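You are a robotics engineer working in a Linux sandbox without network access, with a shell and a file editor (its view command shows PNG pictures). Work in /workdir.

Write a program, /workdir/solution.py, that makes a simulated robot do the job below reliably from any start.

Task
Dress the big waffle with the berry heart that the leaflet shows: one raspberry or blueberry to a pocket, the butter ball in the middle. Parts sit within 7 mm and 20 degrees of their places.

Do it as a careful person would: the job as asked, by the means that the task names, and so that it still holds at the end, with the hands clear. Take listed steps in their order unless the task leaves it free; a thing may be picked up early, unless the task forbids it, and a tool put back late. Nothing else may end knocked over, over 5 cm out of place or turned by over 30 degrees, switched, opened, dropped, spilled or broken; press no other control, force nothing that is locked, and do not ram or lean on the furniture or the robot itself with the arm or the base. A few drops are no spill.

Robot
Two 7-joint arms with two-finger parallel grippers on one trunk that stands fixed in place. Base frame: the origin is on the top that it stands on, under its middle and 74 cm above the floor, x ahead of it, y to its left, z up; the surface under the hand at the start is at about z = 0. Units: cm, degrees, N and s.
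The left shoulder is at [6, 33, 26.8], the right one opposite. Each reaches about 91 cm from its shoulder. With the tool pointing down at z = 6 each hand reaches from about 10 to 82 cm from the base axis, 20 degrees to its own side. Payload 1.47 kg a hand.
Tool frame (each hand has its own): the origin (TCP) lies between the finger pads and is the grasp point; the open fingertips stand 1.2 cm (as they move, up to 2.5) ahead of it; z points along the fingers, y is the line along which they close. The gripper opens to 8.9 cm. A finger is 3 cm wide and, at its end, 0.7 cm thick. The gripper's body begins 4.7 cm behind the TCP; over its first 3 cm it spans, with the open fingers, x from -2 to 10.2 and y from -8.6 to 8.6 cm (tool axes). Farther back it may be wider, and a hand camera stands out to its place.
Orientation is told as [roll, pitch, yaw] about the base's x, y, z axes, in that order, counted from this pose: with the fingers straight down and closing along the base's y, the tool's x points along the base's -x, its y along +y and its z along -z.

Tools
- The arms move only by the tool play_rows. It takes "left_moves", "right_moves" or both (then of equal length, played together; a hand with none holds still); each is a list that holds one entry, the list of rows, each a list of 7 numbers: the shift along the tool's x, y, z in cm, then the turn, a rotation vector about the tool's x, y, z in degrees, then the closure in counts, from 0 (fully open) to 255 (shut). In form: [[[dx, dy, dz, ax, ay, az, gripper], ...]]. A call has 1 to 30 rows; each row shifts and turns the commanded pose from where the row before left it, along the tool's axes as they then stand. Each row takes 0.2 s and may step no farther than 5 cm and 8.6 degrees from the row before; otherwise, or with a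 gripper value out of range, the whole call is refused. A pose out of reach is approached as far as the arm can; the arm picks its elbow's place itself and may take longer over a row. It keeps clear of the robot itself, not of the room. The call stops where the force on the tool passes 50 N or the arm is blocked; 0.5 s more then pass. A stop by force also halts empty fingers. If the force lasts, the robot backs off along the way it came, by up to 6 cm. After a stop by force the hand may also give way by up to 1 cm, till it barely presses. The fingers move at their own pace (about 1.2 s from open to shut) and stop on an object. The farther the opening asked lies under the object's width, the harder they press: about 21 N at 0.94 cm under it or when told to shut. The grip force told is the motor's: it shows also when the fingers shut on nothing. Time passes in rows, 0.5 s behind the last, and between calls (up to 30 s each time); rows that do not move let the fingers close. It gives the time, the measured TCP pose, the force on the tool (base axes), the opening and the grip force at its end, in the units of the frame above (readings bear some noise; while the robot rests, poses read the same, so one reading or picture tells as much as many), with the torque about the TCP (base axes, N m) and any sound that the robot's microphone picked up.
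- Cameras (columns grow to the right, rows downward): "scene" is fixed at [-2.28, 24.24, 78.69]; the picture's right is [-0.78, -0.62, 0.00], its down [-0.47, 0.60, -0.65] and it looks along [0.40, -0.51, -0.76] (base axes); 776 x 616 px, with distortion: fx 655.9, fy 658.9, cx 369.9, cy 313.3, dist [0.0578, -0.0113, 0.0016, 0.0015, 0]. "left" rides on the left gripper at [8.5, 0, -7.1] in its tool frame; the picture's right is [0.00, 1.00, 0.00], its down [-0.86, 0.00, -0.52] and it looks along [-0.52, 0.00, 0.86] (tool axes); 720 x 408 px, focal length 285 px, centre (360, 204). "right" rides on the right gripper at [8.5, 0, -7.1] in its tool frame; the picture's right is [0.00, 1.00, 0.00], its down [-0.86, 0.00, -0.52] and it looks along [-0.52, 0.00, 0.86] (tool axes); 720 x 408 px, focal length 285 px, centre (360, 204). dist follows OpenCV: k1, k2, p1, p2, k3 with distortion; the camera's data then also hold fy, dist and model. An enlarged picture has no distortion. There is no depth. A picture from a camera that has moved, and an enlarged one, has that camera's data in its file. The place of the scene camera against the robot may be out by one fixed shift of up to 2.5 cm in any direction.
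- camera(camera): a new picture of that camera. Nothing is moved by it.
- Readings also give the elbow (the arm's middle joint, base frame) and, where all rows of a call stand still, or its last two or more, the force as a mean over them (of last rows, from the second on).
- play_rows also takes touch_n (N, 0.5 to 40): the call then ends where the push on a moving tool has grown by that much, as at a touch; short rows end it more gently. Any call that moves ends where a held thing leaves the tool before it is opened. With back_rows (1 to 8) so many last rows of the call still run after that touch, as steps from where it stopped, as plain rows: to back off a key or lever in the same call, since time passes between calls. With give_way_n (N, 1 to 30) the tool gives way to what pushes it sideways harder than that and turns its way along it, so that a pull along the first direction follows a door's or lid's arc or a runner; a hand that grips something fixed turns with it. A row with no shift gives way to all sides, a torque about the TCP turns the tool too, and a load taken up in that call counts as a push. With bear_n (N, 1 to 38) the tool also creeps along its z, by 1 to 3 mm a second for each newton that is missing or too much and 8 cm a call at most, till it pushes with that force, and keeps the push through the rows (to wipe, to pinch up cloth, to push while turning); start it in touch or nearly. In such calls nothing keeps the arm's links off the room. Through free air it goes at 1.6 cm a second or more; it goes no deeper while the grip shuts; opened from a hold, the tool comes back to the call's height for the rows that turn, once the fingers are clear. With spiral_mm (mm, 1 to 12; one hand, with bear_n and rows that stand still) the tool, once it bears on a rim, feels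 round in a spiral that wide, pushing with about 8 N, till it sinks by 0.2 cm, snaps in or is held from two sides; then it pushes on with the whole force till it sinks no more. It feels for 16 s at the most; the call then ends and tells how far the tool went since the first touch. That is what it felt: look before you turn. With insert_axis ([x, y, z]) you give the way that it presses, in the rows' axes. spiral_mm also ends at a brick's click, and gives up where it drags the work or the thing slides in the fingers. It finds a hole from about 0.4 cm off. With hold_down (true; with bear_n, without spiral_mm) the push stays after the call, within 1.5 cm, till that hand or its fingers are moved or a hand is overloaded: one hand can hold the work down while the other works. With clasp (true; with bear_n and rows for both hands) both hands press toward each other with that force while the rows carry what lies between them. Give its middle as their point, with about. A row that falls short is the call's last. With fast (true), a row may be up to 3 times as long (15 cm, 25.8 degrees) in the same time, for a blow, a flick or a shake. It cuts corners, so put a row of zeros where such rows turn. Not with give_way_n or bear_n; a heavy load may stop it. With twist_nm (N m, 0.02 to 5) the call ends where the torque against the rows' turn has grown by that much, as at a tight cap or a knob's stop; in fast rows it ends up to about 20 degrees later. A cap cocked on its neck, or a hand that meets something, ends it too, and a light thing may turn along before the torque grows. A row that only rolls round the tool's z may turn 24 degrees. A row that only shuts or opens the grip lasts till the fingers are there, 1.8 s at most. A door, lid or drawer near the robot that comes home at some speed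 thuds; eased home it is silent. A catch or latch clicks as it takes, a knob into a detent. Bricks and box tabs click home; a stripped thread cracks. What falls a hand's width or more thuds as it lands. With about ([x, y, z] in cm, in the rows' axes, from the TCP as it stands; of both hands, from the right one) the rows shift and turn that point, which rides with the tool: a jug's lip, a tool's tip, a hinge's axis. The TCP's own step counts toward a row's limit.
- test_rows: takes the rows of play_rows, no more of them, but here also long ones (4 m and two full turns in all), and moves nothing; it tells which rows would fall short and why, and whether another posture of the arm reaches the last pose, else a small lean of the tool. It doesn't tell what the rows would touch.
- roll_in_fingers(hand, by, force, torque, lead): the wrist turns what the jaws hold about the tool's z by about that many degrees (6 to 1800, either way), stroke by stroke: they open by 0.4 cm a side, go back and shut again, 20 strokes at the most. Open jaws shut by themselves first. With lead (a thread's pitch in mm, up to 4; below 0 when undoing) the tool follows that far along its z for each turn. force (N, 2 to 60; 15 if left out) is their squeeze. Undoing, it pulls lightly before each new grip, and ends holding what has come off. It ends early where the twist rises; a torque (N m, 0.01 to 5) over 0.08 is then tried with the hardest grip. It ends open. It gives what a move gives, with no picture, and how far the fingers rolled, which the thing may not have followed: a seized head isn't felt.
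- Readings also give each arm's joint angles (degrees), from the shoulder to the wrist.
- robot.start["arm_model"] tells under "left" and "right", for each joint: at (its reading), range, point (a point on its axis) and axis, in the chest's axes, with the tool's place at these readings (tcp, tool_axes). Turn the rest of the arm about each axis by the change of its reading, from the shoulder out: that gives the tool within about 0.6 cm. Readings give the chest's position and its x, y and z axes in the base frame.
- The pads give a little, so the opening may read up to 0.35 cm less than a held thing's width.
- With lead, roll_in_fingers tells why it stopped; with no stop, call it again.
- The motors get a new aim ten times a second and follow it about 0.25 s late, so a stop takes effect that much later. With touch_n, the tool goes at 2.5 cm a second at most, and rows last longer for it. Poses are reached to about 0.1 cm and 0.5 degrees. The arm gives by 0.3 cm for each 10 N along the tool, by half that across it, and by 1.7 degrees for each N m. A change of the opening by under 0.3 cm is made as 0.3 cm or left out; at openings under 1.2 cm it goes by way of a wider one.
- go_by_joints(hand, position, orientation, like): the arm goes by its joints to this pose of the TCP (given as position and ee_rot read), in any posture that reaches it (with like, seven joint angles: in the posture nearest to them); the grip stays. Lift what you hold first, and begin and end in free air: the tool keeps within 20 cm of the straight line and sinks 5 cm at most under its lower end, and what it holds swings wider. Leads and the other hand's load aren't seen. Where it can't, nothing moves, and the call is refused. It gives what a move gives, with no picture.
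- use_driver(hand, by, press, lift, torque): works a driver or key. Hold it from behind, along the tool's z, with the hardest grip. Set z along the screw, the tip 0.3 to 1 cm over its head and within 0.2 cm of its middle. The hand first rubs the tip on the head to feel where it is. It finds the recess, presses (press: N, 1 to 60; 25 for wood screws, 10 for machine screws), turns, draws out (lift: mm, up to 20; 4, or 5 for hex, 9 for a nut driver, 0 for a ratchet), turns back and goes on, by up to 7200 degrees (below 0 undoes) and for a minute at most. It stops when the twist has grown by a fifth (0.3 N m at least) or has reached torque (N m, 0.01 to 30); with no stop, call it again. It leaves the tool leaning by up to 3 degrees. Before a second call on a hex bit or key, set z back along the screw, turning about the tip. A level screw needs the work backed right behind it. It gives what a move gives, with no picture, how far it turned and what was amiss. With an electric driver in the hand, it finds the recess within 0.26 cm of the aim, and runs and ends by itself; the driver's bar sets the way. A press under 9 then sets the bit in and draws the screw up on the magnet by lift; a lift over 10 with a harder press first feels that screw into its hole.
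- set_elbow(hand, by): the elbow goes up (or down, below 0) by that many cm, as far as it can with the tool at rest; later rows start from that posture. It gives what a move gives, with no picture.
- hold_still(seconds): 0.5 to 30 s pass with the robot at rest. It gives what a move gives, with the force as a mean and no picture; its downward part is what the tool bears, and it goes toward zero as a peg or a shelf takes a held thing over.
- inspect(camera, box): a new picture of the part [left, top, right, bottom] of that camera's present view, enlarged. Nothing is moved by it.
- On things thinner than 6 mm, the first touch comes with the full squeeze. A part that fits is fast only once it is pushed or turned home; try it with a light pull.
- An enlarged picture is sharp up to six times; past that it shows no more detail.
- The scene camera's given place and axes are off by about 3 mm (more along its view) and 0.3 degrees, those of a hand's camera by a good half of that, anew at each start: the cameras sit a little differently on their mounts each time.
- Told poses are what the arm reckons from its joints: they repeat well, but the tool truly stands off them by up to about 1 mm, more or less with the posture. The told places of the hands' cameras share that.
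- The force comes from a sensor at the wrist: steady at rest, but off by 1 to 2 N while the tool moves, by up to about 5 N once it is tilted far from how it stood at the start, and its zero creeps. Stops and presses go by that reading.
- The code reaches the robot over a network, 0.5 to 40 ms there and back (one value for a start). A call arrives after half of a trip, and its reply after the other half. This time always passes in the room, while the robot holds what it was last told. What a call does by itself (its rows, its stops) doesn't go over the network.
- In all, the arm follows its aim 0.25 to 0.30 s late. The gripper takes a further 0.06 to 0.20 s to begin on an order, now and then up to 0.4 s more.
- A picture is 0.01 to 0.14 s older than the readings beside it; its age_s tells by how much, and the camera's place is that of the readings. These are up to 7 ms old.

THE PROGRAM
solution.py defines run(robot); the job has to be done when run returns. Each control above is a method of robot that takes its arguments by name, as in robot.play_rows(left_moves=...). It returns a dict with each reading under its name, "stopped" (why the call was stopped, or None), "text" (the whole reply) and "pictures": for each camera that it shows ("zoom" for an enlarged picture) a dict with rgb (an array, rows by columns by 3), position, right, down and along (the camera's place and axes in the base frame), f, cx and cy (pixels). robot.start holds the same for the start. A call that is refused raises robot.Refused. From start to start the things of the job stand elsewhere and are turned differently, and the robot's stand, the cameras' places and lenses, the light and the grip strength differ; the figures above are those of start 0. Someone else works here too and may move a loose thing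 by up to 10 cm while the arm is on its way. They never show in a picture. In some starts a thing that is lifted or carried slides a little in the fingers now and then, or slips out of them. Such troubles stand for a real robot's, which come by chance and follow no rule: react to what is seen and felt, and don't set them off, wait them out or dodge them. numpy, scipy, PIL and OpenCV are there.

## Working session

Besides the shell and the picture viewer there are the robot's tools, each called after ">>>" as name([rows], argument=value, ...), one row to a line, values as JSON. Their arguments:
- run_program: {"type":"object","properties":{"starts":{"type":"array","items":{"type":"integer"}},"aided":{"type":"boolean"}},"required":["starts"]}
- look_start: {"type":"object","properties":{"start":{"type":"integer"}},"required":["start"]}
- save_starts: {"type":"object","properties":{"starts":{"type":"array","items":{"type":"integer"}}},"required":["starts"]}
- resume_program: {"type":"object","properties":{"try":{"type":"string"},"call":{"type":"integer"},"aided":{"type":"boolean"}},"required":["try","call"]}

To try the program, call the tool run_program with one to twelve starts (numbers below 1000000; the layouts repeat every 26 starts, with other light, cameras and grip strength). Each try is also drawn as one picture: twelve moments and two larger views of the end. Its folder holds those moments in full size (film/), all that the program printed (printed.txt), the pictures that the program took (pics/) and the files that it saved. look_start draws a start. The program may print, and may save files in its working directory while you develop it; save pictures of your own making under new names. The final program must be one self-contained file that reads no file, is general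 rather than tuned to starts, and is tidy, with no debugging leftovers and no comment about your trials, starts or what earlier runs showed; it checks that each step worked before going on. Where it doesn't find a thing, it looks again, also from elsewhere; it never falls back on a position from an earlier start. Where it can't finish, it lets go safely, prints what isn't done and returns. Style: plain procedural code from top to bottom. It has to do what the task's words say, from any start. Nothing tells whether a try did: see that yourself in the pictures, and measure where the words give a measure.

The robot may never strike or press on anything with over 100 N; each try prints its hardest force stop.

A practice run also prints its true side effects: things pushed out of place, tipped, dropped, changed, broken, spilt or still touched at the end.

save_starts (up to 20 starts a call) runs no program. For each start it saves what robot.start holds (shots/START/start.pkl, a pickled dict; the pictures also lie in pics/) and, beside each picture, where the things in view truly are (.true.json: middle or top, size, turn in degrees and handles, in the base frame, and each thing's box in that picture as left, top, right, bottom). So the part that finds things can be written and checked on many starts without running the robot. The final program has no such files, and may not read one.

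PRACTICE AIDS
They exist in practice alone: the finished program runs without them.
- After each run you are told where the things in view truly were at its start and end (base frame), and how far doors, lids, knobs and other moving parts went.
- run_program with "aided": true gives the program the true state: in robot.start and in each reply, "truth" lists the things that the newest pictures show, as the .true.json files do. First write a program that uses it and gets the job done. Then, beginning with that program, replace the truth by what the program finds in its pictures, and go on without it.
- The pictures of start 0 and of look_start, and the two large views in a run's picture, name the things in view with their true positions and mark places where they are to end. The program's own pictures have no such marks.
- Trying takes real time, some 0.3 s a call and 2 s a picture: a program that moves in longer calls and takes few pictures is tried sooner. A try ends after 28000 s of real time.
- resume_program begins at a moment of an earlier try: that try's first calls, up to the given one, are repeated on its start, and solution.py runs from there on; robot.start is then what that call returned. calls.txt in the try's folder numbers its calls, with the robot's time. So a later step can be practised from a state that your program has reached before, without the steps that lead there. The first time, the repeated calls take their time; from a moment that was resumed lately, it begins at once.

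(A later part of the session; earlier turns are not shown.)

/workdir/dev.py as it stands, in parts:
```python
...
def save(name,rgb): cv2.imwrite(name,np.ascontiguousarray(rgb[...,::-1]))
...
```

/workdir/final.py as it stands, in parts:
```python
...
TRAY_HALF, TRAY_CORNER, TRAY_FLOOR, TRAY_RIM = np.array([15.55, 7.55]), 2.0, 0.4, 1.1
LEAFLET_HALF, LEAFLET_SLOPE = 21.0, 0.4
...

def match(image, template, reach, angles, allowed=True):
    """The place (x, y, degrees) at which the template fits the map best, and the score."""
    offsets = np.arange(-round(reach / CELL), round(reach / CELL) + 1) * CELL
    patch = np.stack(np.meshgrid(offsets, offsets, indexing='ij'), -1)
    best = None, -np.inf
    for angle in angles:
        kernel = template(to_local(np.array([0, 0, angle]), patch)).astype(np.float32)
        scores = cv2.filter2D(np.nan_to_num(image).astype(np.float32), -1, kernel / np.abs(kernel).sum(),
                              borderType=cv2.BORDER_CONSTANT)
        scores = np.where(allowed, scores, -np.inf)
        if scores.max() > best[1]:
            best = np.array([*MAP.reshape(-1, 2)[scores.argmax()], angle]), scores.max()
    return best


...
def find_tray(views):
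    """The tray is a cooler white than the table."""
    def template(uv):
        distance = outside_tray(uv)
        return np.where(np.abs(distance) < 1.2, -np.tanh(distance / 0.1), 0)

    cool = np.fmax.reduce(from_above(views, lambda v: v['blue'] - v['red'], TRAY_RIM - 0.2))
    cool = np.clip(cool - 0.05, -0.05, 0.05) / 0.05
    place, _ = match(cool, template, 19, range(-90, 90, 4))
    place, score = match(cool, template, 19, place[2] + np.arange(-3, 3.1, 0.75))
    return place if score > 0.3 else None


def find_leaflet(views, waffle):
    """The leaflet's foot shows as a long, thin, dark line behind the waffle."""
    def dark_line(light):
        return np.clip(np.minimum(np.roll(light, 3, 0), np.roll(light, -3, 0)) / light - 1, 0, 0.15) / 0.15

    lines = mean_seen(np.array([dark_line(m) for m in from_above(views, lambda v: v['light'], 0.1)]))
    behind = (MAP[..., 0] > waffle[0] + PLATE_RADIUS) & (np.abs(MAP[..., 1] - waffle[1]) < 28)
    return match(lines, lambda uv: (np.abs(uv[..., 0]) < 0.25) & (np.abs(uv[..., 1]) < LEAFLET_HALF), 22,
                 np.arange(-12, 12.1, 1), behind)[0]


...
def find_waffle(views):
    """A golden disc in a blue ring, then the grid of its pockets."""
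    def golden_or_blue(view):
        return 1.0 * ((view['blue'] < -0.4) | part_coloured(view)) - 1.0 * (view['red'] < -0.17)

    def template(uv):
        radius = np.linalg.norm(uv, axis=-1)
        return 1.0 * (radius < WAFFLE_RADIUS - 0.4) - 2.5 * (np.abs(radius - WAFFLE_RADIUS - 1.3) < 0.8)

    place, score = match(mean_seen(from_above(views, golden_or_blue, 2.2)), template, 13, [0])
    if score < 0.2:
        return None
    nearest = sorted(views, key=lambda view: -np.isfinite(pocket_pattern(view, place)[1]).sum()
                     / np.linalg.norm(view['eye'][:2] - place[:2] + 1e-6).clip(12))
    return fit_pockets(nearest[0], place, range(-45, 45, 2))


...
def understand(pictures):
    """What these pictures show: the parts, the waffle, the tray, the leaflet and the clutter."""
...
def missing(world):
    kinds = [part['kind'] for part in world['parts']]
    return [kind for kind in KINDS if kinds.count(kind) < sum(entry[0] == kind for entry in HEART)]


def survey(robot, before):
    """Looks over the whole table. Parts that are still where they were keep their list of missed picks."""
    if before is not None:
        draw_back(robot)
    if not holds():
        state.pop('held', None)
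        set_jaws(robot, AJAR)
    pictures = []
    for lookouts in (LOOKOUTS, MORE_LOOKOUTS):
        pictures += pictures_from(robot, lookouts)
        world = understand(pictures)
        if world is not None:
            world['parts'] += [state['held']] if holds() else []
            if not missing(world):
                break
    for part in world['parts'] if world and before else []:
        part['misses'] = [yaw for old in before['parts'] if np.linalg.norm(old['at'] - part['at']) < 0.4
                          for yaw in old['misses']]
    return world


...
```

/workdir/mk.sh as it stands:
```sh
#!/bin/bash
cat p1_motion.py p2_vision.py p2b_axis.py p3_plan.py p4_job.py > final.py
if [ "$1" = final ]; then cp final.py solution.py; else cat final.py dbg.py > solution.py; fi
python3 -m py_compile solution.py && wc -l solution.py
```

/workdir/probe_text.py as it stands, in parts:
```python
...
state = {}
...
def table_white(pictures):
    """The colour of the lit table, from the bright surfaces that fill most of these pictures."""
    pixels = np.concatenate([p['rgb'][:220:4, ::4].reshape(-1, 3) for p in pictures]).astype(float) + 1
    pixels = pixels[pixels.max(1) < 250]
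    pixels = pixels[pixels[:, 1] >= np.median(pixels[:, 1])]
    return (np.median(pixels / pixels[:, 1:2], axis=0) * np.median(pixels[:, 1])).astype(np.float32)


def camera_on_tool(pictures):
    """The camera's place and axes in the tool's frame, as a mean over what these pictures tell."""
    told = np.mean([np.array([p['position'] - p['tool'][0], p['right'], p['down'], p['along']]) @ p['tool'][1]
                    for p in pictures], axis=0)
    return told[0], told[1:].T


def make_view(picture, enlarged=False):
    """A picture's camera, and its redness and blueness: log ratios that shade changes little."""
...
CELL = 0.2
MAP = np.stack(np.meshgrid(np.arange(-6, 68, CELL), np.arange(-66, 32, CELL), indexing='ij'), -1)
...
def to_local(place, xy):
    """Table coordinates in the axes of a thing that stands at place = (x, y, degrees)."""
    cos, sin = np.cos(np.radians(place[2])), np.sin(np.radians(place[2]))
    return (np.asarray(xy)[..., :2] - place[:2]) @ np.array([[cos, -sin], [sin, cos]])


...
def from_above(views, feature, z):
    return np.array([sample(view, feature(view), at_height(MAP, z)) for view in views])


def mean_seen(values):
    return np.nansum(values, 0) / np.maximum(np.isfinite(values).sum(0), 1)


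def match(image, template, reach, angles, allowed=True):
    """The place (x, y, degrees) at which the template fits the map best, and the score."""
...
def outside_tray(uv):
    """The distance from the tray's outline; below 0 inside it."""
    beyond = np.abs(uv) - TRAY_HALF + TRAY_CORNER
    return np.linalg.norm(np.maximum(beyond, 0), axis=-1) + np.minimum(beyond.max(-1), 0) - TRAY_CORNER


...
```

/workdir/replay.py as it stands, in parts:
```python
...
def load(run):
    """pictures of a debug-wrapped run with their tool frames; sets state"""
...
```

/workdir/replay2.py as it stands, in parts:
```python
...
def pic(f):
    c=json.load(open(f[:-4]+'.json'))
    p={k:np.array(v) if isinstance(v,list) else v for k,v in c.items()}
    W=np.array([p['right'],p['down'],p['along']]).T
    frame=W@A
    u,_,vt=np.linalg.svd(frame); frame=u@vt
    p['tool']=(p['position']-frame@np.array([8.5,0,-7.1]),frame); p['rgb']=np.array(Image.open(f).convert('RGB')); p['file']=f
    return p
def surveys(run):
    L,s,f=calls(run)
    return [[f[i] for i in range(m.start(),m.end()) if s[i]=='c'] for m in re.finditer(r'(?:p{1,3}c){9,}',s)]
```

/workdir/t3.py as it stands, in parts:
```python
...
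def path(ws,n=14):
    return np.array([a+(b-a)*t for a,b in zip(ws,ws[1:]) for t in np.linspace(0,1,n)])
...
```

```bash
cd /workdir && cat > t43.py <<'EOF'
import sys, glob
from replay2 import *
def E(V,z,k=5):
    out=[]
    for m in from_above(V, lambda v: np.log(v['light']), z):
        f=np.nan_to_num(m,nan=-4).astype(np.float32)
        out.append(np.where(np.isfinite(m),np.clip(cv2.morphologyEx(f,cv2.MORPH_BLACKHAT,np.ones((k,k)))/0.06,0,1),np.nan))
    return mean_seen(np.array(out))
if __name__=='__main__':
  rows=[]
  for run,gain in [('runs/079_start375',1.0),('runs/070_start356',1.3),('runs/073_start347',1.0)]:
    P=[pic(f) for f in surveys(run)[0][:9]]
    for p in P: p['rgb']=np.clip(p['rgb']*gain,0,255).astype(np.uint8)
    state.clear(); state.update(mount=np.zeros(6), white=table_white(P), camera=camera_on_tool(P))
    V=[make_view(p) for p in P]
    rows.append(np.hstack([E(V,z)[::-1,::-1][20:330,:400] for z in (0.2,0.6,1.0)]))
  Image.fromarray((np.vstack(rows)*255).astype(np.uint8)).save('e43.png')
EOF
python3 t43.py; python3 - <<'EOF'
import glob,numpy as np,os
from PIL import Image
res={}
for r in sorted(glob.glob('/workdir/runs/0*')):
    s=r.split('start')[1]
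    F=sorted(glob.glob(r+'/pics/*_right.png'))[1:10]
    if len(F)==9 and s not in res and int(os.path.basename(r)[:3])>=40:
        res[s]=(np.mean([(np.array(Image.open(f).convert('RGB'))[:220].max(2)>=250).mean() for f in F]),os.path.basename(r))
v=sorted(res.values(),reverse=True)
print(len(v),[(round(a,2),b) for a,b in v[:16]])
EOF
```

```text
93 [(np.float64(0.29), '079_start375'), (np.float64(0.17), '070_start345'), (np.float64(0.16), '044_start162'), (np.float64(0.16), '044_start161'), (np.float64(0.13), '068_start302'), (np.float64(0.1), '073_start342'), (np.float64(0.09), '048_start194'), (np.float64(0.07), '070_start339'), (np.float64(0.07), '079_start369'), (np.float64(0.06), '070_start350'), (np.float64(0.05), '070_start356'), (np.float64(0.04), '069_start337'), (np.float64(0.04), '052_start264'), (np.float64(0.04), '070_start354'), (np.float64(0.04), '049_start209'), (np.float64(0.04), '052_start260')]
```

View /workdir/e43.png

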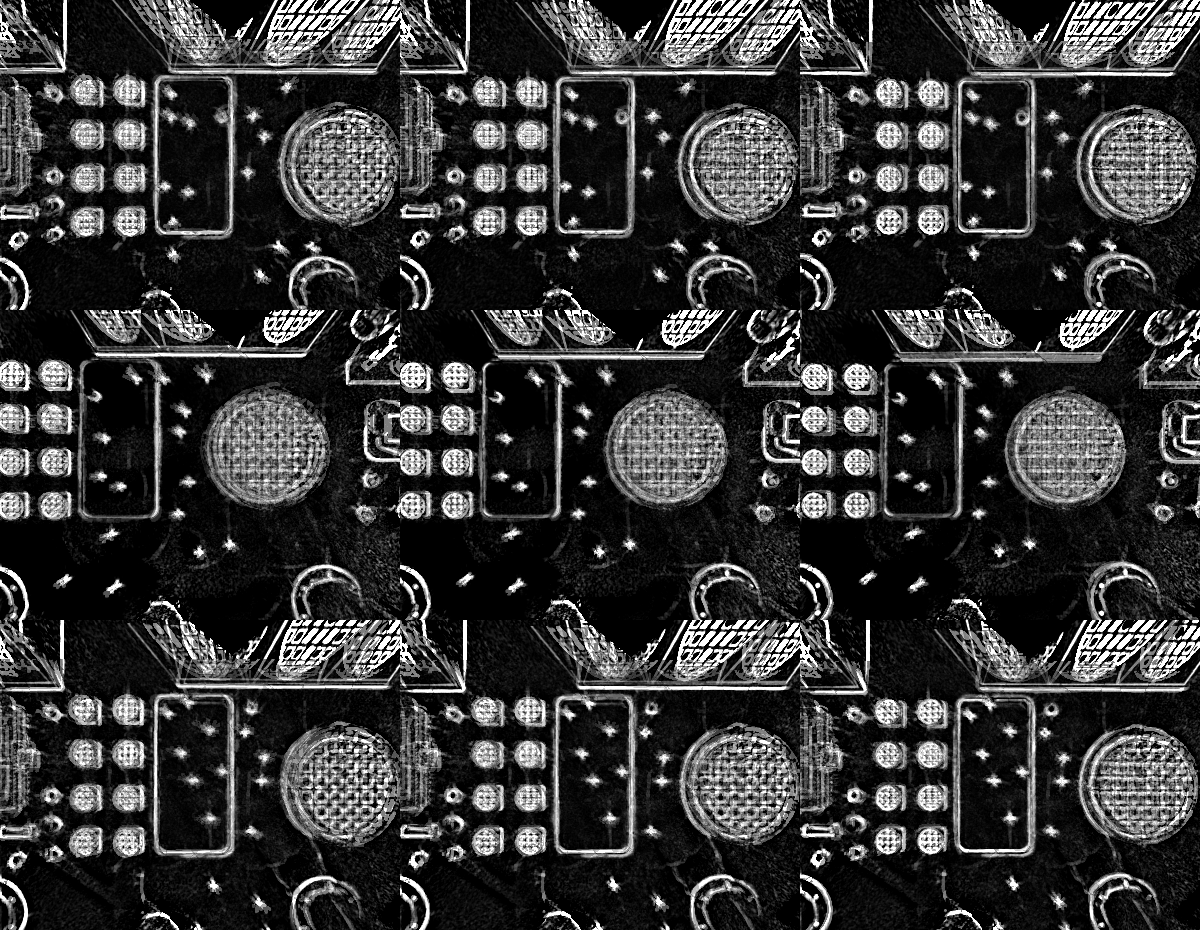

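```bash
cd /workdir && cat > t44.py <<'EOF'
import sys, glob, os
from replay2 import *
from multiprocessing import Pool
def thin_dark(light):
    depth = cv2.morphologyEx(np.log(np.nan_to_num(light, nan=0.01)), cv2.MORPH_BLACKHAT, np.ones((5, 5)))
    return np.where(np.isfinite(light), np.clip(depth / 0.06, 0, 1), np.nan)
def template(uv):
    distance = np.abs(outside_tray(uv) + 0.3)
    return 2.0 * (distance < 0.4) - 1.0 * (np.abs(distance - 1.2) < 0.4)
def new(views):
    lines = mean_seen(np.array([thin_dark(m) for m in from_above(views, lambda v: v['light'], 0.7)]))
    place, _ = match(lines, template, 19, range(-90, 90, 3))
    place, score = match(lines, template, 19, place[2] + np.arange(-3, 3.1, 0.75))
    far = np.linalg.norm(MAP - place[:2], axis=-1) > 2
    return place, score, match(lines, template, 19, range(-90, 90, 3), far)[1]
T=np.array([(x,y) for x in (32.8,37.8) for y in (-12.1,-7.1,-2.1,7.9)])
def one(a):
    run,gain=a
    cv2.setNumThreads(1)
    P=[pic(f) for f in surveys(run)[0][:9]]
    for p in P: p['rgb']=np.clip(p['rgb']*gain,0,255).astype(np.uint8)
    state.clear(); state.update(mount=np.zeros(6), white=table_white(P), camera=camera_on_tool(P))
    V=[make_view(p) for p in P]
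    pl,sc,second=new(V)
    d=pl[:2]-T[np.linalg.norm(T-pl[:2],axis=1).argmin()]
    return f'{run[-3:]} x{gain} clip {np.mean([(p["rgb"][:220].max(2)>=250).mean() for p in P]):.2f} score {sc:.3f} second {second:.3f} err {d} a{pl[2]:5.1f}'
if __name__=='__main__':
    runs=['runs/079_start375','runs/073_start344','runs/070_start339','runs/070_start356','runs/079_start368','runs/073_start347']
    with Pool(2) as p:
        for o in p.imap(one,[(r,g) for r in runs for g in (0.6,1.0,1.3,1.6)]): print(o)
EOF
timeout 560 python3 t44.py
```

```text
375 x0.6 clip 0.00 score 0.208 second 0.140 err [0.  0.1] a  0.0
375 x1.0 clip 0.29 score 0.209 second 0.140 err [0.  0.1] a  0.0
375 x1.3 clip 0.50 score 0.126 second 0.102 err [  4.2 -17.7] a-90.0
375 x1.6 clip 0.59 score 0.088 second 0.087 err [14.8  3.5] a -3.0
344 x0.6 clip 0.00 score 0.217 second 0.163 err [-0.2 -0.1] a  0.0
344 x1.0 clip 0.03 score 0.217 second 0.163 err [-0.2 -0.1] a  0.0
344 x1.3 clip 0.35 score 0.188 second 0.150 err [-0.2 -0.1] a  0.0
344 x1.6 clip 0.49 score 0.133 second 0.125 err [ 0.  -0.1] a  0.0
339 x0.6 clip 0.00 score 0.250 second 0.191 err [ 0.  -0.1] a  0.0
339 x1.0 clip 0.07 score 0.250 second 0.192 err [ 0.  -0.1] a  0.0
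339 x1.3 clip 0.41 score 0.200 second 0.168 err [ 0.  -0.1] a  0.0
339 x1.6 clip 0.52 score 0.126 second 0.115 err [ 19.8 -26.1] a-90.0
356 x0.6 clip 0.00 score 0.217 second 0.168 err [ 0.2 -0.3] a  0.0
356 x1.0 clip 0.05 score 0.218 second 0.168 err [ 0.2 -0.3] a  0.0
356 x1.3 clip 0.42 score 0.150 second 0.137 err [ 0.6 -0.3] a  0.0
356 x1.6 clip 0.55 score 0.124 second 0.123 err [ 1.2 -0.3] a  0.0
368 x0.6 clip 0.00 score 0.210 second 0.171 err [-0.2  0.1] a  0.0
368 x1.0 clip 0.00 score 0.210 second 0.171 err [-0.2  0.1] a  0.0
368 x1.3 clip 0.08 score 0.208 second 0.171 err [-0.2  0.1] a  0.0
368 x1.6 clip 0.37 score 0.171 second 0.164 err [  9.6 -22.5] a-90.0
347 x0.6 clip 0.00 score 0.254 second 0.185 err [0.2 0.1] a  0.0
347 x1.0 clip 0.00 score 0.254 second 0.186 err [0.2 0.1] a  0.0
347 x1.3 clip 0.02 score 0.254 second 0.185 err [0.2 0.1] a  0.0
347 x1.6 clip 0.21 score 0.243 second 0.174 err [0.2 0.1] a  0.0
```

```bash
cd /workdir && cat > t45.py <<'EOF'
import sys, glob, os, pickle
from replay2 import *
from multiprocessing import Pool
from t44 import thin_dark, T
def maps(a):
    run,gain=a
    cv2.setNumThreads(1)
    P=[pic(f) for f in surveys(run)[0][:9]]
    for p in P: p['rgb']=np.clip(p['rgb']*gain,0,255).astype(np.uint8)
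    state.clear(); state.update(mount=np.zeros(6), white=table_white(P), camera=camera_on_tool(P))
    V=[make_view(p) for p in P]
    lines = mean_seen(np.array([thin_dark(m) for m in from_above(V, lambda v: v['light'], 0.7)]))
    c=from_above(V, lambda v: np.where(v['rgb'].max(2) < 250, v['blue'] - v['red'], np.nan), 0.9)
    return (run,gain,np.mean([(p["rgb"][:220].max(2)>=250).mean() for p in P]),lines.astype(np.float32),np.fmax.reduce(c).astype(np.float32))
if __name__=='__main__':
    runs=sorted(sum([glob.glob(f'runs/{p}_*') for p in ('070','073','079')],[]))
    with Pool(2) as p: R=p.map(maps,[(r,g) for r in runs for g in (1.0,1.3)])
    pickle.dump(R,open('/tmp/traymaps.pkl','wb'))
EOF
time timeout 570 python3 t45.py
```

```text
real	0m20.823s
user	0m36.600s
sys	0m1.746s
```

```bash
cd /workdir && cat > t46.py <<'EOF'
import pickle
from replay2 import *
from t44 import T
R=pickle.load(open('/tmp/traymaps.pkl','rb'))
offsets = np.arange(-95, 96) * CELL
patch = np.stack(np.meshgrid(offsets, offsets, indexing='ij'), -1)
def step(uv):
    d = outside_tray(uv); return np.where(np.abs(d) < 1.2, -np.tanh(d / 0.1), 0)
def line(uv):
    d = np.abs(outside_tray(uv) + 0.3); return 2.0 * (d < 0.4) - 1.0 * (np.abs(d - 1.2) < 0.4)
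def line2(uv):
    d = outside_tray(uv) + 0.3; return 1.0 * (np.abs(d) < 0.4) - 0.35 * ((np.abs(d) > 0.8) & (d < 1.6))
A=np.arange(-90,90,6)
K={n:[(lambda k:(k/np.abs(k).sum()).astype(np.float32))(t(to_local(np.array([0,0,a]),patch))) for a in A] for n,t in dict(step=step,line=line,line2=line2).items()}
def S(img,n): return np.array([cv2.filter2D(np.nan_to_num(img).astype(np.float32),-1,k,borderType=cv2.BORDER_CONSTANT) for k in K[n]])
out={}
for run,gain,clip,lines,cool in R:
    c=np.clip(cool-0.05,-0.05,0.05)/0.05
    a,b,b2=S(c,'step'),S(lines,'line'),S(lines,'line2')
    if gain==1.0:
        k=np.unravel_index((a+3*b).argmax(),a.shape); true=T[np.linalg.norm(T-MAP[k[1:]],axis=1).argmin()]
    near=np.linalg.norm(MAP-true,axis=-1)<2
    for n,s in dict(step=a,line=b,line2=b2,sum2=a+2*b,sum3=a+3*b,sum24=a+4*b2).items():
        k=np.unravel_index(s.argmax(),s.shape)
        out.setdefault(n,[]).append((clip,s[15][near].max(),s[:,~near].max(),np.linalg.norm(MAP[k[1:]]-true),gain))
for n,v in out.items():
    v=np.array(v)
    for lo,hi in ((-1,0.2),(0.2,0.36),(0.36,1)):
        w=v[(v[:,0]>lo)&(v[:,0]<=hi)]
        print(f'{n:6} clip<{hi} n {len(w)} true min {w[:,1].min():.2f} false max {w[:,2].max():.2f} min ratio {(w[:,1]/w[:,2]).min():.2f} worst err {w[:,3].max():.1f} mean {np.median(w[:,3]):.2f}')
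EOF
time timeout 570 python3 t46.py
```

```text
step   clip<0.2 n 49 true min 0.48 false max 0.46 min ratio 1.34 worst err 0.4 mean 0.22
step   clip<0.36 n 15 true min 0.26 false max 0.39 min ratio 0.92 worst err 8.5 mean 0.22
step   clip<1 n 8 true min 0.10 false max 0.29 min ratio 0.42 worst err 41.3 mean 10.77
line   clip<0.2 n 49 true min 0.18 false max 0.20 min ratio 1.20 worst err 0.4 mean 0.22
line   clip<0.36 n 15 true min 0.18 false max 0.19 min ratio 1.19 worst err 0.3 mean 0.22
line   clip<1 n 8 true min 0.07 false max 0.17 min ratio 0.59 worst err 24.6 mean 12.49
line2  clip<0.2 n 49 true min 0.08 false max 0.09 min ratio 1.33 worst err 0.4 mean 0.22
line2  clip<0.36 n 15 true min 0.08 false max 0.08 min ratio 1.30 worst err 0.4 mean 0.22
line2  clip<1 n 8 true min 0.03 false max 0.07 min ratio 0.52 worst err 34.8 mean 0.29
sum2   clip<0.2 n 49 true min 0.91 false max 0.82 min ratio 1.31 worst err 0.4 mean 0.22
sum2   clip<0.36 n 15 true min 0.61 false max 0.69 min ratio 1.38 worst err 0.4 mean 0.22
sum2   clip<1 n 8 true min 0.37 false max 0.43 min ratio 1.05 worst err 0.5 mean 0.22
sum3   clip<0.2 n 49 true min 1.13 false max 1.03 min ratio 1.30 worst err 0.4 mean 0.22
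sum3   clip<0.36 n 15 true min 0.79 false max 0.84 min ratio 1.33 worst err 0.4 mean 0.22
sum3   clip<1 n 8 true min 0.44 false max 0.59 min ratio 1.00 worst err 24.6 mean 0.39
sum24  clip<0.2 n 49 true min 0.89 false max 0.75 min ratio 1.38 worst err 0.4 mean 0.22
sum24  clip<0.36 n 15 true min 0.62 false max 0.58 min ratio 1.45 worst err 0.4 mean 0.22
sum24  clip<1 n 8 true min 0.32 false max 0.40 min ratio 1.08 worst err 1.2 mean 0.22
real	1m4.425s
user	1m3.585s
sys	0m0.763s
```

```bash
cd /workdir && python3 - <<'EOF'
p='p2_vision.py'; s=open(p).read()
def rep(a,b):
    global s
    assert s.count(a)==1,a
    s=s.replace(a,b)
rep('''def match(image, template, reach, angles, allowed=True):
    """The place (x, y, degrees) at which the template fits the map best, and the score."""
''','''def match(cues, reach, angles, allowed=True):
    """The place (x, y, degrees) at which these pairs of map and template fit best, and the score."""
''')
rep('''        kernel = template(to_local(np.array([0, 0, angle]), patch)).astype(np.float32)
        scores = cv2.filter2D(np.nan_to_num(image).astype(np.float32), -1, kernel / np.abs(kernel).sum(),
                              borderType=cv2.BORDER_CONSTANT)
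        scores = np.where(allowed, scores, -np.inf)
''','''        scores = np.where(allowed, 0, -np.inf)
        for image, template in cues:
            kernel = template(to_local(np.array([0, 0, angle]), patch)).astype(np.float32)
            scores = scores + cv2.filter2D(np.nan_to_num(image).astype(np.float32), -1,
                                           kernel / np.abs(kernel).sum(), borderType=cv2.BORDER_CONSTANT)
''')
rep('''    """The tray is a cooler white than the table."""
    def template(uv):
        distance = outside_tray(uv)
        return np.where(np.abs(distance) < 1.2, -np.tanh(distance / 0.1), 0)

    cool = np.fmax.reduce(from_above(views, lambda v: v['blue'] - v['red'], TRAY_RIM - 0.2))
    cool = np.clip(cool - 0.05, -0.05, 0.05) / 0.05
    place, _ = match(cool, template, 19, range(-90, 90, 4))
    place, score = match(cool, template, 19, place[2] + np.arange(-3, 3.1, 0.75))
    return place if score > 0.3 else None
''','''    """The tray is a cooler white than the table, where neither is overexposed, and has a thin, dark outline."""
    def coolness(view):
        return np.where(view['rgb'].max(2) < 250, view['blue'] - view['red'], np.nan)

    def thin_and_dark(light):
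        depth = cv2.morphologyEx(np.log(np.nan_to_num(light, nan=0.01)), cv2.MORPH_BLACKHAT, np.ones((5, 5)))
        return np.where(np.isfinite(light), np.clip(depth / 0.06, 0, 1), np.nan)

    def step(uv):
        distance = outside_tray(uv)
        return np.where(np.abs(distance) < 1.2, -np.tanh(distance / 0.1), 0)

    def outline(uv):
        distance = np.abs(outside_tray(uv) + 0.3)
        return 2.0 * (distance < 0.4) - 1.0 * (np.abs(distance - 1.2) < 0.4)

    cool = np.fmax.reduce(from_above(views, coolness, TRAY_RIM - 0.2))
    lines = mean_seen(np.array([thin_and_dark(m) for m in from_above(views, lambda v: v['light'], TRAY_RIM - 0.4)]))
    cues = [(np.clip(cool - 0.05, -0.05, 0.05) / 0.05, step), (2 * lines, outline)]
    place, _ = match(cues, 19, range(-90, 90, 3))
    place, score = match(cues, 19, place[2] + np.arange(-2.25, 2.3, 0.75))
    return place if score > 0.35 else None
''')
rep('''    return match(lines, lambda uv: (np.abs(uv[..., 0]) < 0.25) & (np.abs(uv[..., 1]) < LEAFLET_HALF), 22,
''','''    return match([(lines, lambda uv: (np.abs(uv[..., 0]) < 0.25) & (np.abs(uv[..., 1]) < LEAFLET_HALF))], 22,
''')
rep("match(mean_seen(from_above(views, golden_or_blue, 2.2)), template, 13, [0])","match([(mean_seen(from_above(views, golden_or_blue, 2.2)), template)], 13, [0])")
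open(p,'w').write(s)
p='p4_job.py'; s=open(p).read()
rep("            if not missing(world):\n","            if world['tray'] is not None and not missing(world):\n")
open(p,'w').write(s)
EOF
cat p1_motion.py p2_vision.py p2b_axis.py p3_plan.py p4_job.py > final.py; python3 -m py_compile final.py; grep -n "match(" final.py; awk 'length>120' final.py
cat > t47.py <<'EOF'
import sys, glob, os, time
from replay2 import *
from multiprocessing import Pool
from t44 import T
def one(run):
    cv2.setNumThreads(1)
    out=[]
    for gain in (1.0,1.3,0.6):
        P=[pic(f) for f in surveys(run)[0][:9]]
        for p in P: p['rgb']=np.clip(p['rgb']*gain,0,255).astype(np.uint8)
        clip=np.mean([(p["rgb"][:220].max(2)>=250).mean() for p in P])
        state.clear(); state.update(mount=np.zeros(6))
        t=time.process_time(); w=understand(P); t=time.process_time()-t
        if gain==1.0: ref=w
        if w is None: out.append(f'x{gain} clip {clip:.2f} NO WAFFLE'); continue
        tr='None' if w['tray'] is None else f"{np.linalg.norm(T-w['tray'][:2],axis=1).min():.1f}/{w['tray'][2]:.1f}"
        e=max(min(np.linalg.norm(p['at']-q['at']) for q in ref['parts']) for p in w['parts'])
        out.append(f"x{gain} c{clip:.2f} n{len(w['parts'])} e{e:.1f} tray {tr} w{np.abs(w['waffle']-ref['waffle']).max():.1f} l{abs(w['leaflet'][0]-ref['leaflet'][0]):.1f},{abs(w['leaflet'][1]-ref['leaflet'][1]):.1f} k{len(w['clutter'])}"+(f' {t:.1f}s' if gain==1 else ''))
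    return run[-3:]+' '+' | '.join(out)
if __name__=='__main__':
    runs=sorted(sum([glob.glob(f'runs/{p}_*') for p in ('070','073','079')],[]))
    with Pool(2) as p:
        for o in p.imap(one,runs): print(o,flush=True)
EOF
time timeout 570 python3 t47.py
```

```text
409:def match(cues, reach, angles, allowed=True):
451:    place, _ = match(cues, 19, range(-90, 90, 3))
452:    place, score = match(cues, 19, place[2] + np.arange(-2.25, 2.3, 0.75))
463:    return match([(lines, lambda uv: (np.abs(uv[..., 0]) < 0.25) & (np.abs(uv[..., 1]) < LEAFLET_HALF))], 22,
480:    place, score = match([(mean_seen(from_above(views, golden_or_blue, 2.2)), template)], 13, [0])
338 x1.0 c0.01 n16 e0.0 tray 0.2/0.0 w0.0 l0.0,0.0 k1130 6.2s | x1.3 c0.30 n16 e0.0 tray 0.1/0.0 w0.0 l0.0,0.0 k1044 | x0.6 c0.00 n16 e0.0 tray 0.2/0.0 w0.0 l0.0,0.0 k1127
339 x1.0 c0.07 n16 e0.0 tray 0.2/0.0 w0.0 l0.0,0.0 k1379 6.0s | x1.3 c0.41 n16 e0.1 tray 0.4/0.0 w0.0 l0.0,0.0 k1296 | x0.6 c0.00 n16 e0.0 tray 0.1/0.0 w0.0 l0.0,0.0 k1391
340 x1.0 c0.00 n16 e0.0 tray 0.2/0.0 w0.0 l0.0,0.0 k1383 6.1s | x1.3 c0.15 n16 e0.1 tray 0.4/0.0 w0.0 l0.0,0.0 k1382 | x0.6 c0.00 n16 e0.0 tray 0.2/0.0 w0.0 l0.0,0.0 k1383
341 x1.0 c0.00 n16 e0.0 tray 0.2/0.0 w0.0 l0.0,0.0 k1332 5.8s | x1.3 c0.08 n16 e0.0 tray 0.2/0.0 w0.0 l0.0,0.0 k1328 | x0.6 c0.00 n16 e0.0 tray 0.2/0.0 w0.0 l0.0,0.0 k1338
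345 x1.0 c0.17 n16 e0.0 tray 0.1/0.0 w0.0 l0.0,0.0 k1297 5.6s | x1.3 c0.50 n14 e0.4 tray 15.9/-90.8 w0.0 l0.0,0.2 k1124 | x0.6 c0.00 n16 e0.0 tray 0.1/0.0 w0.0 l0.0,0.0 k1313
350 x1.0 c0.06 n16 e0.0 tray 0.2/0.0 w0.0 l0.0,0.0 k1052 5.6s | x1.3 c0.40 n13 e0.1 tray 0.1/0.0 w0.0 l0.0,0.0 k918 | x0.6 c0.00 n16 e0.0 tray 0.2/0.0 w0.0 l0.0,0.0 k1059
351 x1.0 c0.00 n16 e0.0 tray 0.2/0.0 w0.0 l0.0,0.0 k1409 5.8s | x1.3 c0.13 n16 e0.0 tray 0.2/0.0 w0.0 l0.0,0.0 k1402 | x0.6 c0.00 n16 e0.0 tray 0.2/0.0 w0.0 l0.0,0.0 k1415
352 x1.0 c0.03 n16 e0.0 tray 0.2/0.0 w0.0 l0.0,0.0 k1077 5.8s | x1.3 c0.35 n16 e0.0 tray 0.2/0.0 w0.0 l0.0,0.0 k977 | x0.6 c0.00 n16 e0.0 tray 0.2/0.0 w0.0 l0.0,0.0 k1089
354 x1.0 c0.04 n16 e0.0 tray 0.2/0.0 w0.0 l0.0,0.0 k1522 5.7s | x1.3 c0.38 n15 e0.1 tray 0.4/0.0 w0.0 l0.0,0.0 k1474 | x0.6 c0.00 n16 e0.0 tray 0.2/0.0 w0.0 l0.0,0.0 k1530
355 x1.0 c0.01 n16 e0.0 tray 0.2/0.0 w0.0 l0.0,0.0 k1699 6.1s | x1.3 c0.30 n16 e0.0 tray 0.4/0.0 w0.0 l0.0,0.0 k1670 | x0.6 c0.00 n16 e0.0 tray 0.2/0.0 w0.0 l0.0,0.0 k1702
356 x1.0 c0.05 n16 e0.0 tray 0.1/0.0 w0.0 l0.0,0.0 k1607 5.9s | x1.3 c0.42 n14 e0.0 tray 0.4/0.0 w0.0 l0.0,0.0 k1566 | x0.6 c0.00 n16 e0.0 tray 0.1/0.0 w0.0 l0.0,0.0 k1612
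363 x1.0 c0.00 n16 e0.0 tray 0.1/0.0 w0.0 l0.0,0.0 k1365 5.8s | x1.3 c0.11 n16 e0.0 tray 0.1/0.0 w0.0 l0.0,0.0 k1367 | x0.6 c0.00 n16 e0.0 tray 0.1/0.0 w0.0 l0.0,0.0 k1365
342 x1.0 c0.10 n16 e0.0 tray 0.2/0.0 w0.0 l0.0,0.0 k1146 6.5s | x1.3 c0.42 n16 e0.0 tray 0.2/0.0 w0.0 l0.0,0.0 k1022 | x0.6 c0.00 n16 e0.0 tray 0.2/0.0 w0.0 l0.0,0.0 k1153
343 x1.0 c0.00 n16 e0.0 tray 0.2/0.0 w0.0 l0.0,0.0 k1093 6.4s | x1.3 c0.04 n16 e0.0 tray 0.4/0.0 w0.0 l0.0,0.0 k1069 | x0.6 c0.00 n16 e0.0 tray 0.2/0.0 w0.0 l0.0,0.0 k1118
344 x1.0 c0.03 n16 e0.0 tray 0.1/0.0 w0.0 l0.0,0.0 k1191 6.3s | x1.3 c0.35 n16 e0.0 tray 0.1/0.0 w0.0 l0.0,0.0 k1146 | x0.6 c0.00 n16 e0.0 tray 0.2/0.0 w0.0 l0.0,0.0 k1205
346 x1.0 c0.00 n16 e0.0 tray 0.2/0.0 w0.0 l0.0,0.0 k1400 5.7s | x1.3 c0.19 n16 e0.0 tray 0.3/0.0 w0.0 l0.0,0.0 k1396 | x0.6 c0.00 n16 e0.0 tray 0.2/0.0 w0.0 l0.0,0.0 k1404
347 x1.0 c0.00 n15 e0.0 tray 0.1/0.0 w0.0 l0.0,0.0 k1353 6.2s | x1.3 c0.02 n15 e0.0 tray 0.1/0.0 w0.0 l0.0,0.0 k1360 | x0.6 c0.00 n15 e0.0 tray 0.1/0.0 w0.0 l0.0,0.0 k1358
348 x1.0 c0.00 n16 e0.0 tray 0.1/0.0 w0.0 l0.0,0.0 k1099 5.6s | x1.3 c0.24 n16 e0.0 tray 0.2/0.0 w0.0 l0.0,0.0 k1052 | x0.6 c0.00 n16 e0.0 tray 0.1/0.0 w0.0 l0.0,0.0 k1102
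349 x1.0 c0.00 n16 e0.0 tray 0.2/0.0 w0.0 l0.0,0.0 k1342 5.5s | x1.3 c0.24 n16 e0.0 tray 0.2/0.0 w0.0 l0.0,0.0 k1318 | x0.6 c0.00 n16 e0.0 tray 0.2/0.0 w0.0 l0.0,0.0 k1342
353 x1.0 c0.00 n16 e0.0 tray 0.1/0.0 w0.0 l0.0,0.0 k1101 6.1s | x1.3 c0.08 n16 e0.0 tray 0.2/0.0 w0.0 l0.0,0.0 k1097 | x0.6 c0.00 n16 e0.0 tray 0.1/0.0 w0.0 l0.0,0.0 k1112
357 x1.0 c0.00 n16 e0.0 tray 0.1/0.0 w0.0 l0.0,0.0 k1129 5.9s | x1.3 c0.27 n16 e0.0 tray 0.1/0.0 w0.0 l0.0,0.0 k1052 | x0.6 c0.00 n16 e0.0 tray 0.1/0.0 w0.0 l0.0,0.0 k1131
358 x1.0 c0.00 n16 e0.0 tray 0.2/0.0 w0.0 l0.0,0.0 k1043 6.3s | x1.3 c0.30 n16 e0.0 tray 0.1/0.0 w0.0 l0.2,0.0 k965 | x0.6 c0.00 n16 e0.0 tray 0.2/0.0 w0.0 l0.0,0.0 k1046
359 x1.0 c0.00 n16 e0.0 tray 0.3/0.0 w0.0 l0.0,0.0 k1109 5.9s | x1.3 c0.13 n16 e0.0 tray 0.1/0.0 w0.0 l0.0,0.0 k1070 | x0.6 c0.00 n16 e0.0 tray 0.3/0.0 w0.0 l0.0,0.0 k1113
361 x1.0 c0.00 n16 e0.0 tray 0.1/0.0 w0.0 l0.0,0.0 k1257 6.1s | x1.3 c0.32 n16 e0.1 tray 0.4/0.0 w0.0 l0.0,0.0 k1187 | x0.6 c0.00 n16 e0.0 tray 0.1/0.0 w0.0 l0.0,0.0 k1269
364 x1.0 c0.00 n16 e0.0 tray 0.2/0.0 w0.0 l0.0,0.0 k1087 6.1s | x1.3 c0.13 n16 e0.0 tray 0.1/0.0 w0.0 l0.0,0.0 k1082 | x0.6 c0.00 n16 e0.0 tray 0.2/0.0 w0.0 l0.0,0.0 k1089
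365 x1.0 c0.01 n16 e0.0 tray 0.1/0.0 w0.0 l0.0,0.0 k1364 6.3s | x1.3 c0.34 n16 e0.0 tray 0.1/0.0 w0.0 l0.0,0.0 k1297 | x0.6 c0.00 n16 e0.0 tray 0.1/0.0 w0.0 l0.0,0.0 k1372
366 x1.0 c0.00 n16 e0.0 tray 0.1/0.0 w0.0 l0.0,0.0 k1344 5.8s | x1.3 c0.21 n16 e0.0 tray 0.1/0.0 w0.0 l0.0,0.0 k1339 | x0.6 c0.00 n16 e0.0 tray 0.1/0.0 w0.0 l0.0,0.0 k1346
367 x1.0 c0.00 n16 e0.0 tray 0.5/0.0 w0.0 l0.0,0.0 k1263 6.0s | x1.3 c0.10 n16 e0.0 tray 0.5/0.0 w0.0 l0.0,0.0 k1264 | x0.6 c0.00 n16 e0.0 tray 0.5/0.0 w0.0 l0.0,0.0 k1263
368 x1.0 c0.00 n16 e0.0 tray 0.1/0.0 w0.0 l0.0,0.0 k1039 6.0s | x1.3 c0.08 n16 e0.0 tray 0.1/0.0 w0.0 l0.0,0.0 k1031 | x0.6 c0.00 n16 e0.0 tray 0.1/0.0 w0.0 l0.0,0.0 k1043
369 x1.0 c0.07 n16 e0.0 tray 0.2/0.0 w0.0 l0.0,0.0 k1070 6.4s | x1.3 c0.40 n16 e0.0 tray 0.1/0.0 w0.0 l0.0,0.0 k957 | x0.6 c0.00 n16 e0.0 tray 0.1/0.0 w0.0 l0.0,0.0 k1080
370 x1.0 c0.01 n16 e0.0 tray 0.2/0.0 w0.0 l0.0,0.0 k1207 5.8s | x1.3 c0.21 n16 e0.0 tray 0.1/0.0 w0.0 l0.0,0.0 k1198 | x0.6 c0.00 n16 e0.0 tray 0.2/0.0 w0.0 l0.0,0.0 k1212
371 x1.0 c0.00 n16 e0.0 tray 0.1/0.0 w0.0 l0.0,0.0 k1360 5.5s | x1.3 c0.11 n16 e0.0 tray 0.1/0.0 w0.0 l0.0,0.0 k1362 | x0.6 c0.00 n16 e0.0 tray 0.1/0.0 w0.0 l0.0,0.0 k1368
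372 x1.0 c0.00 n16 e0.0 tray 0.2/0.0 w0.0 l0.0,0.0 k1376 5.7s | x1.3 c0.18 n16 e0.0 tray 0.1/0.0 w0.0 l0.0,0.0 k1368 | x0.6 c0.00 n16 e0.0 tray 0.2/0.0 w0.0 l0.0,0.0 k1388
373 x1.0 c0.03 n15 e0.0 tray 0.2/0.0 w0.0 l0.0,0.0 k1358 5.8s | x1.3 c0.29 n15 e0.0 tray 0.2/0.0 w0.0 l0.0,0.0 k1307 | x0.6 c0.00 n15 e0.0 tray 0.2/0.0 w0.0 l0.0,0.0 k1365
374 x1.0 c0.00 n16 e0.0 tray 0.2/0.0 w0.0 l0.0,0.0 k1106 6.1s | x1.3 c0.24 n16 e0.0 tray 0.1/0.0 w0.0 l0.0,0.0 k1096 | x0.6 c0.00 n16 e0.0 tray 0.2/0.0 w0.0 l0.0,0.0 k1107
375 x1.0 c0.29 n16 e0.0 tray 0.1/0.0 w0.0 l0.0,0.0 k1268 6.0s | x1.3 c0.50 n14 e0.0 tray 0.2/-0.8 w0.1 l0.0,0.0 k1127 | x0.6 c0.00 n16 e0.0 tray 0.3/0.0 w0.0 l0.0,0.0 k1335
real	5m53.799s
user	10m58.340s
sys	0m8.624s
```

```bash
cd /workdir && ./mk.sh final && cp final.py bak2/final_v3.py && diff bak2/final_v2.py solution.py | grep -c '^[<>]'
```

```text
1066 solution.py
45
```

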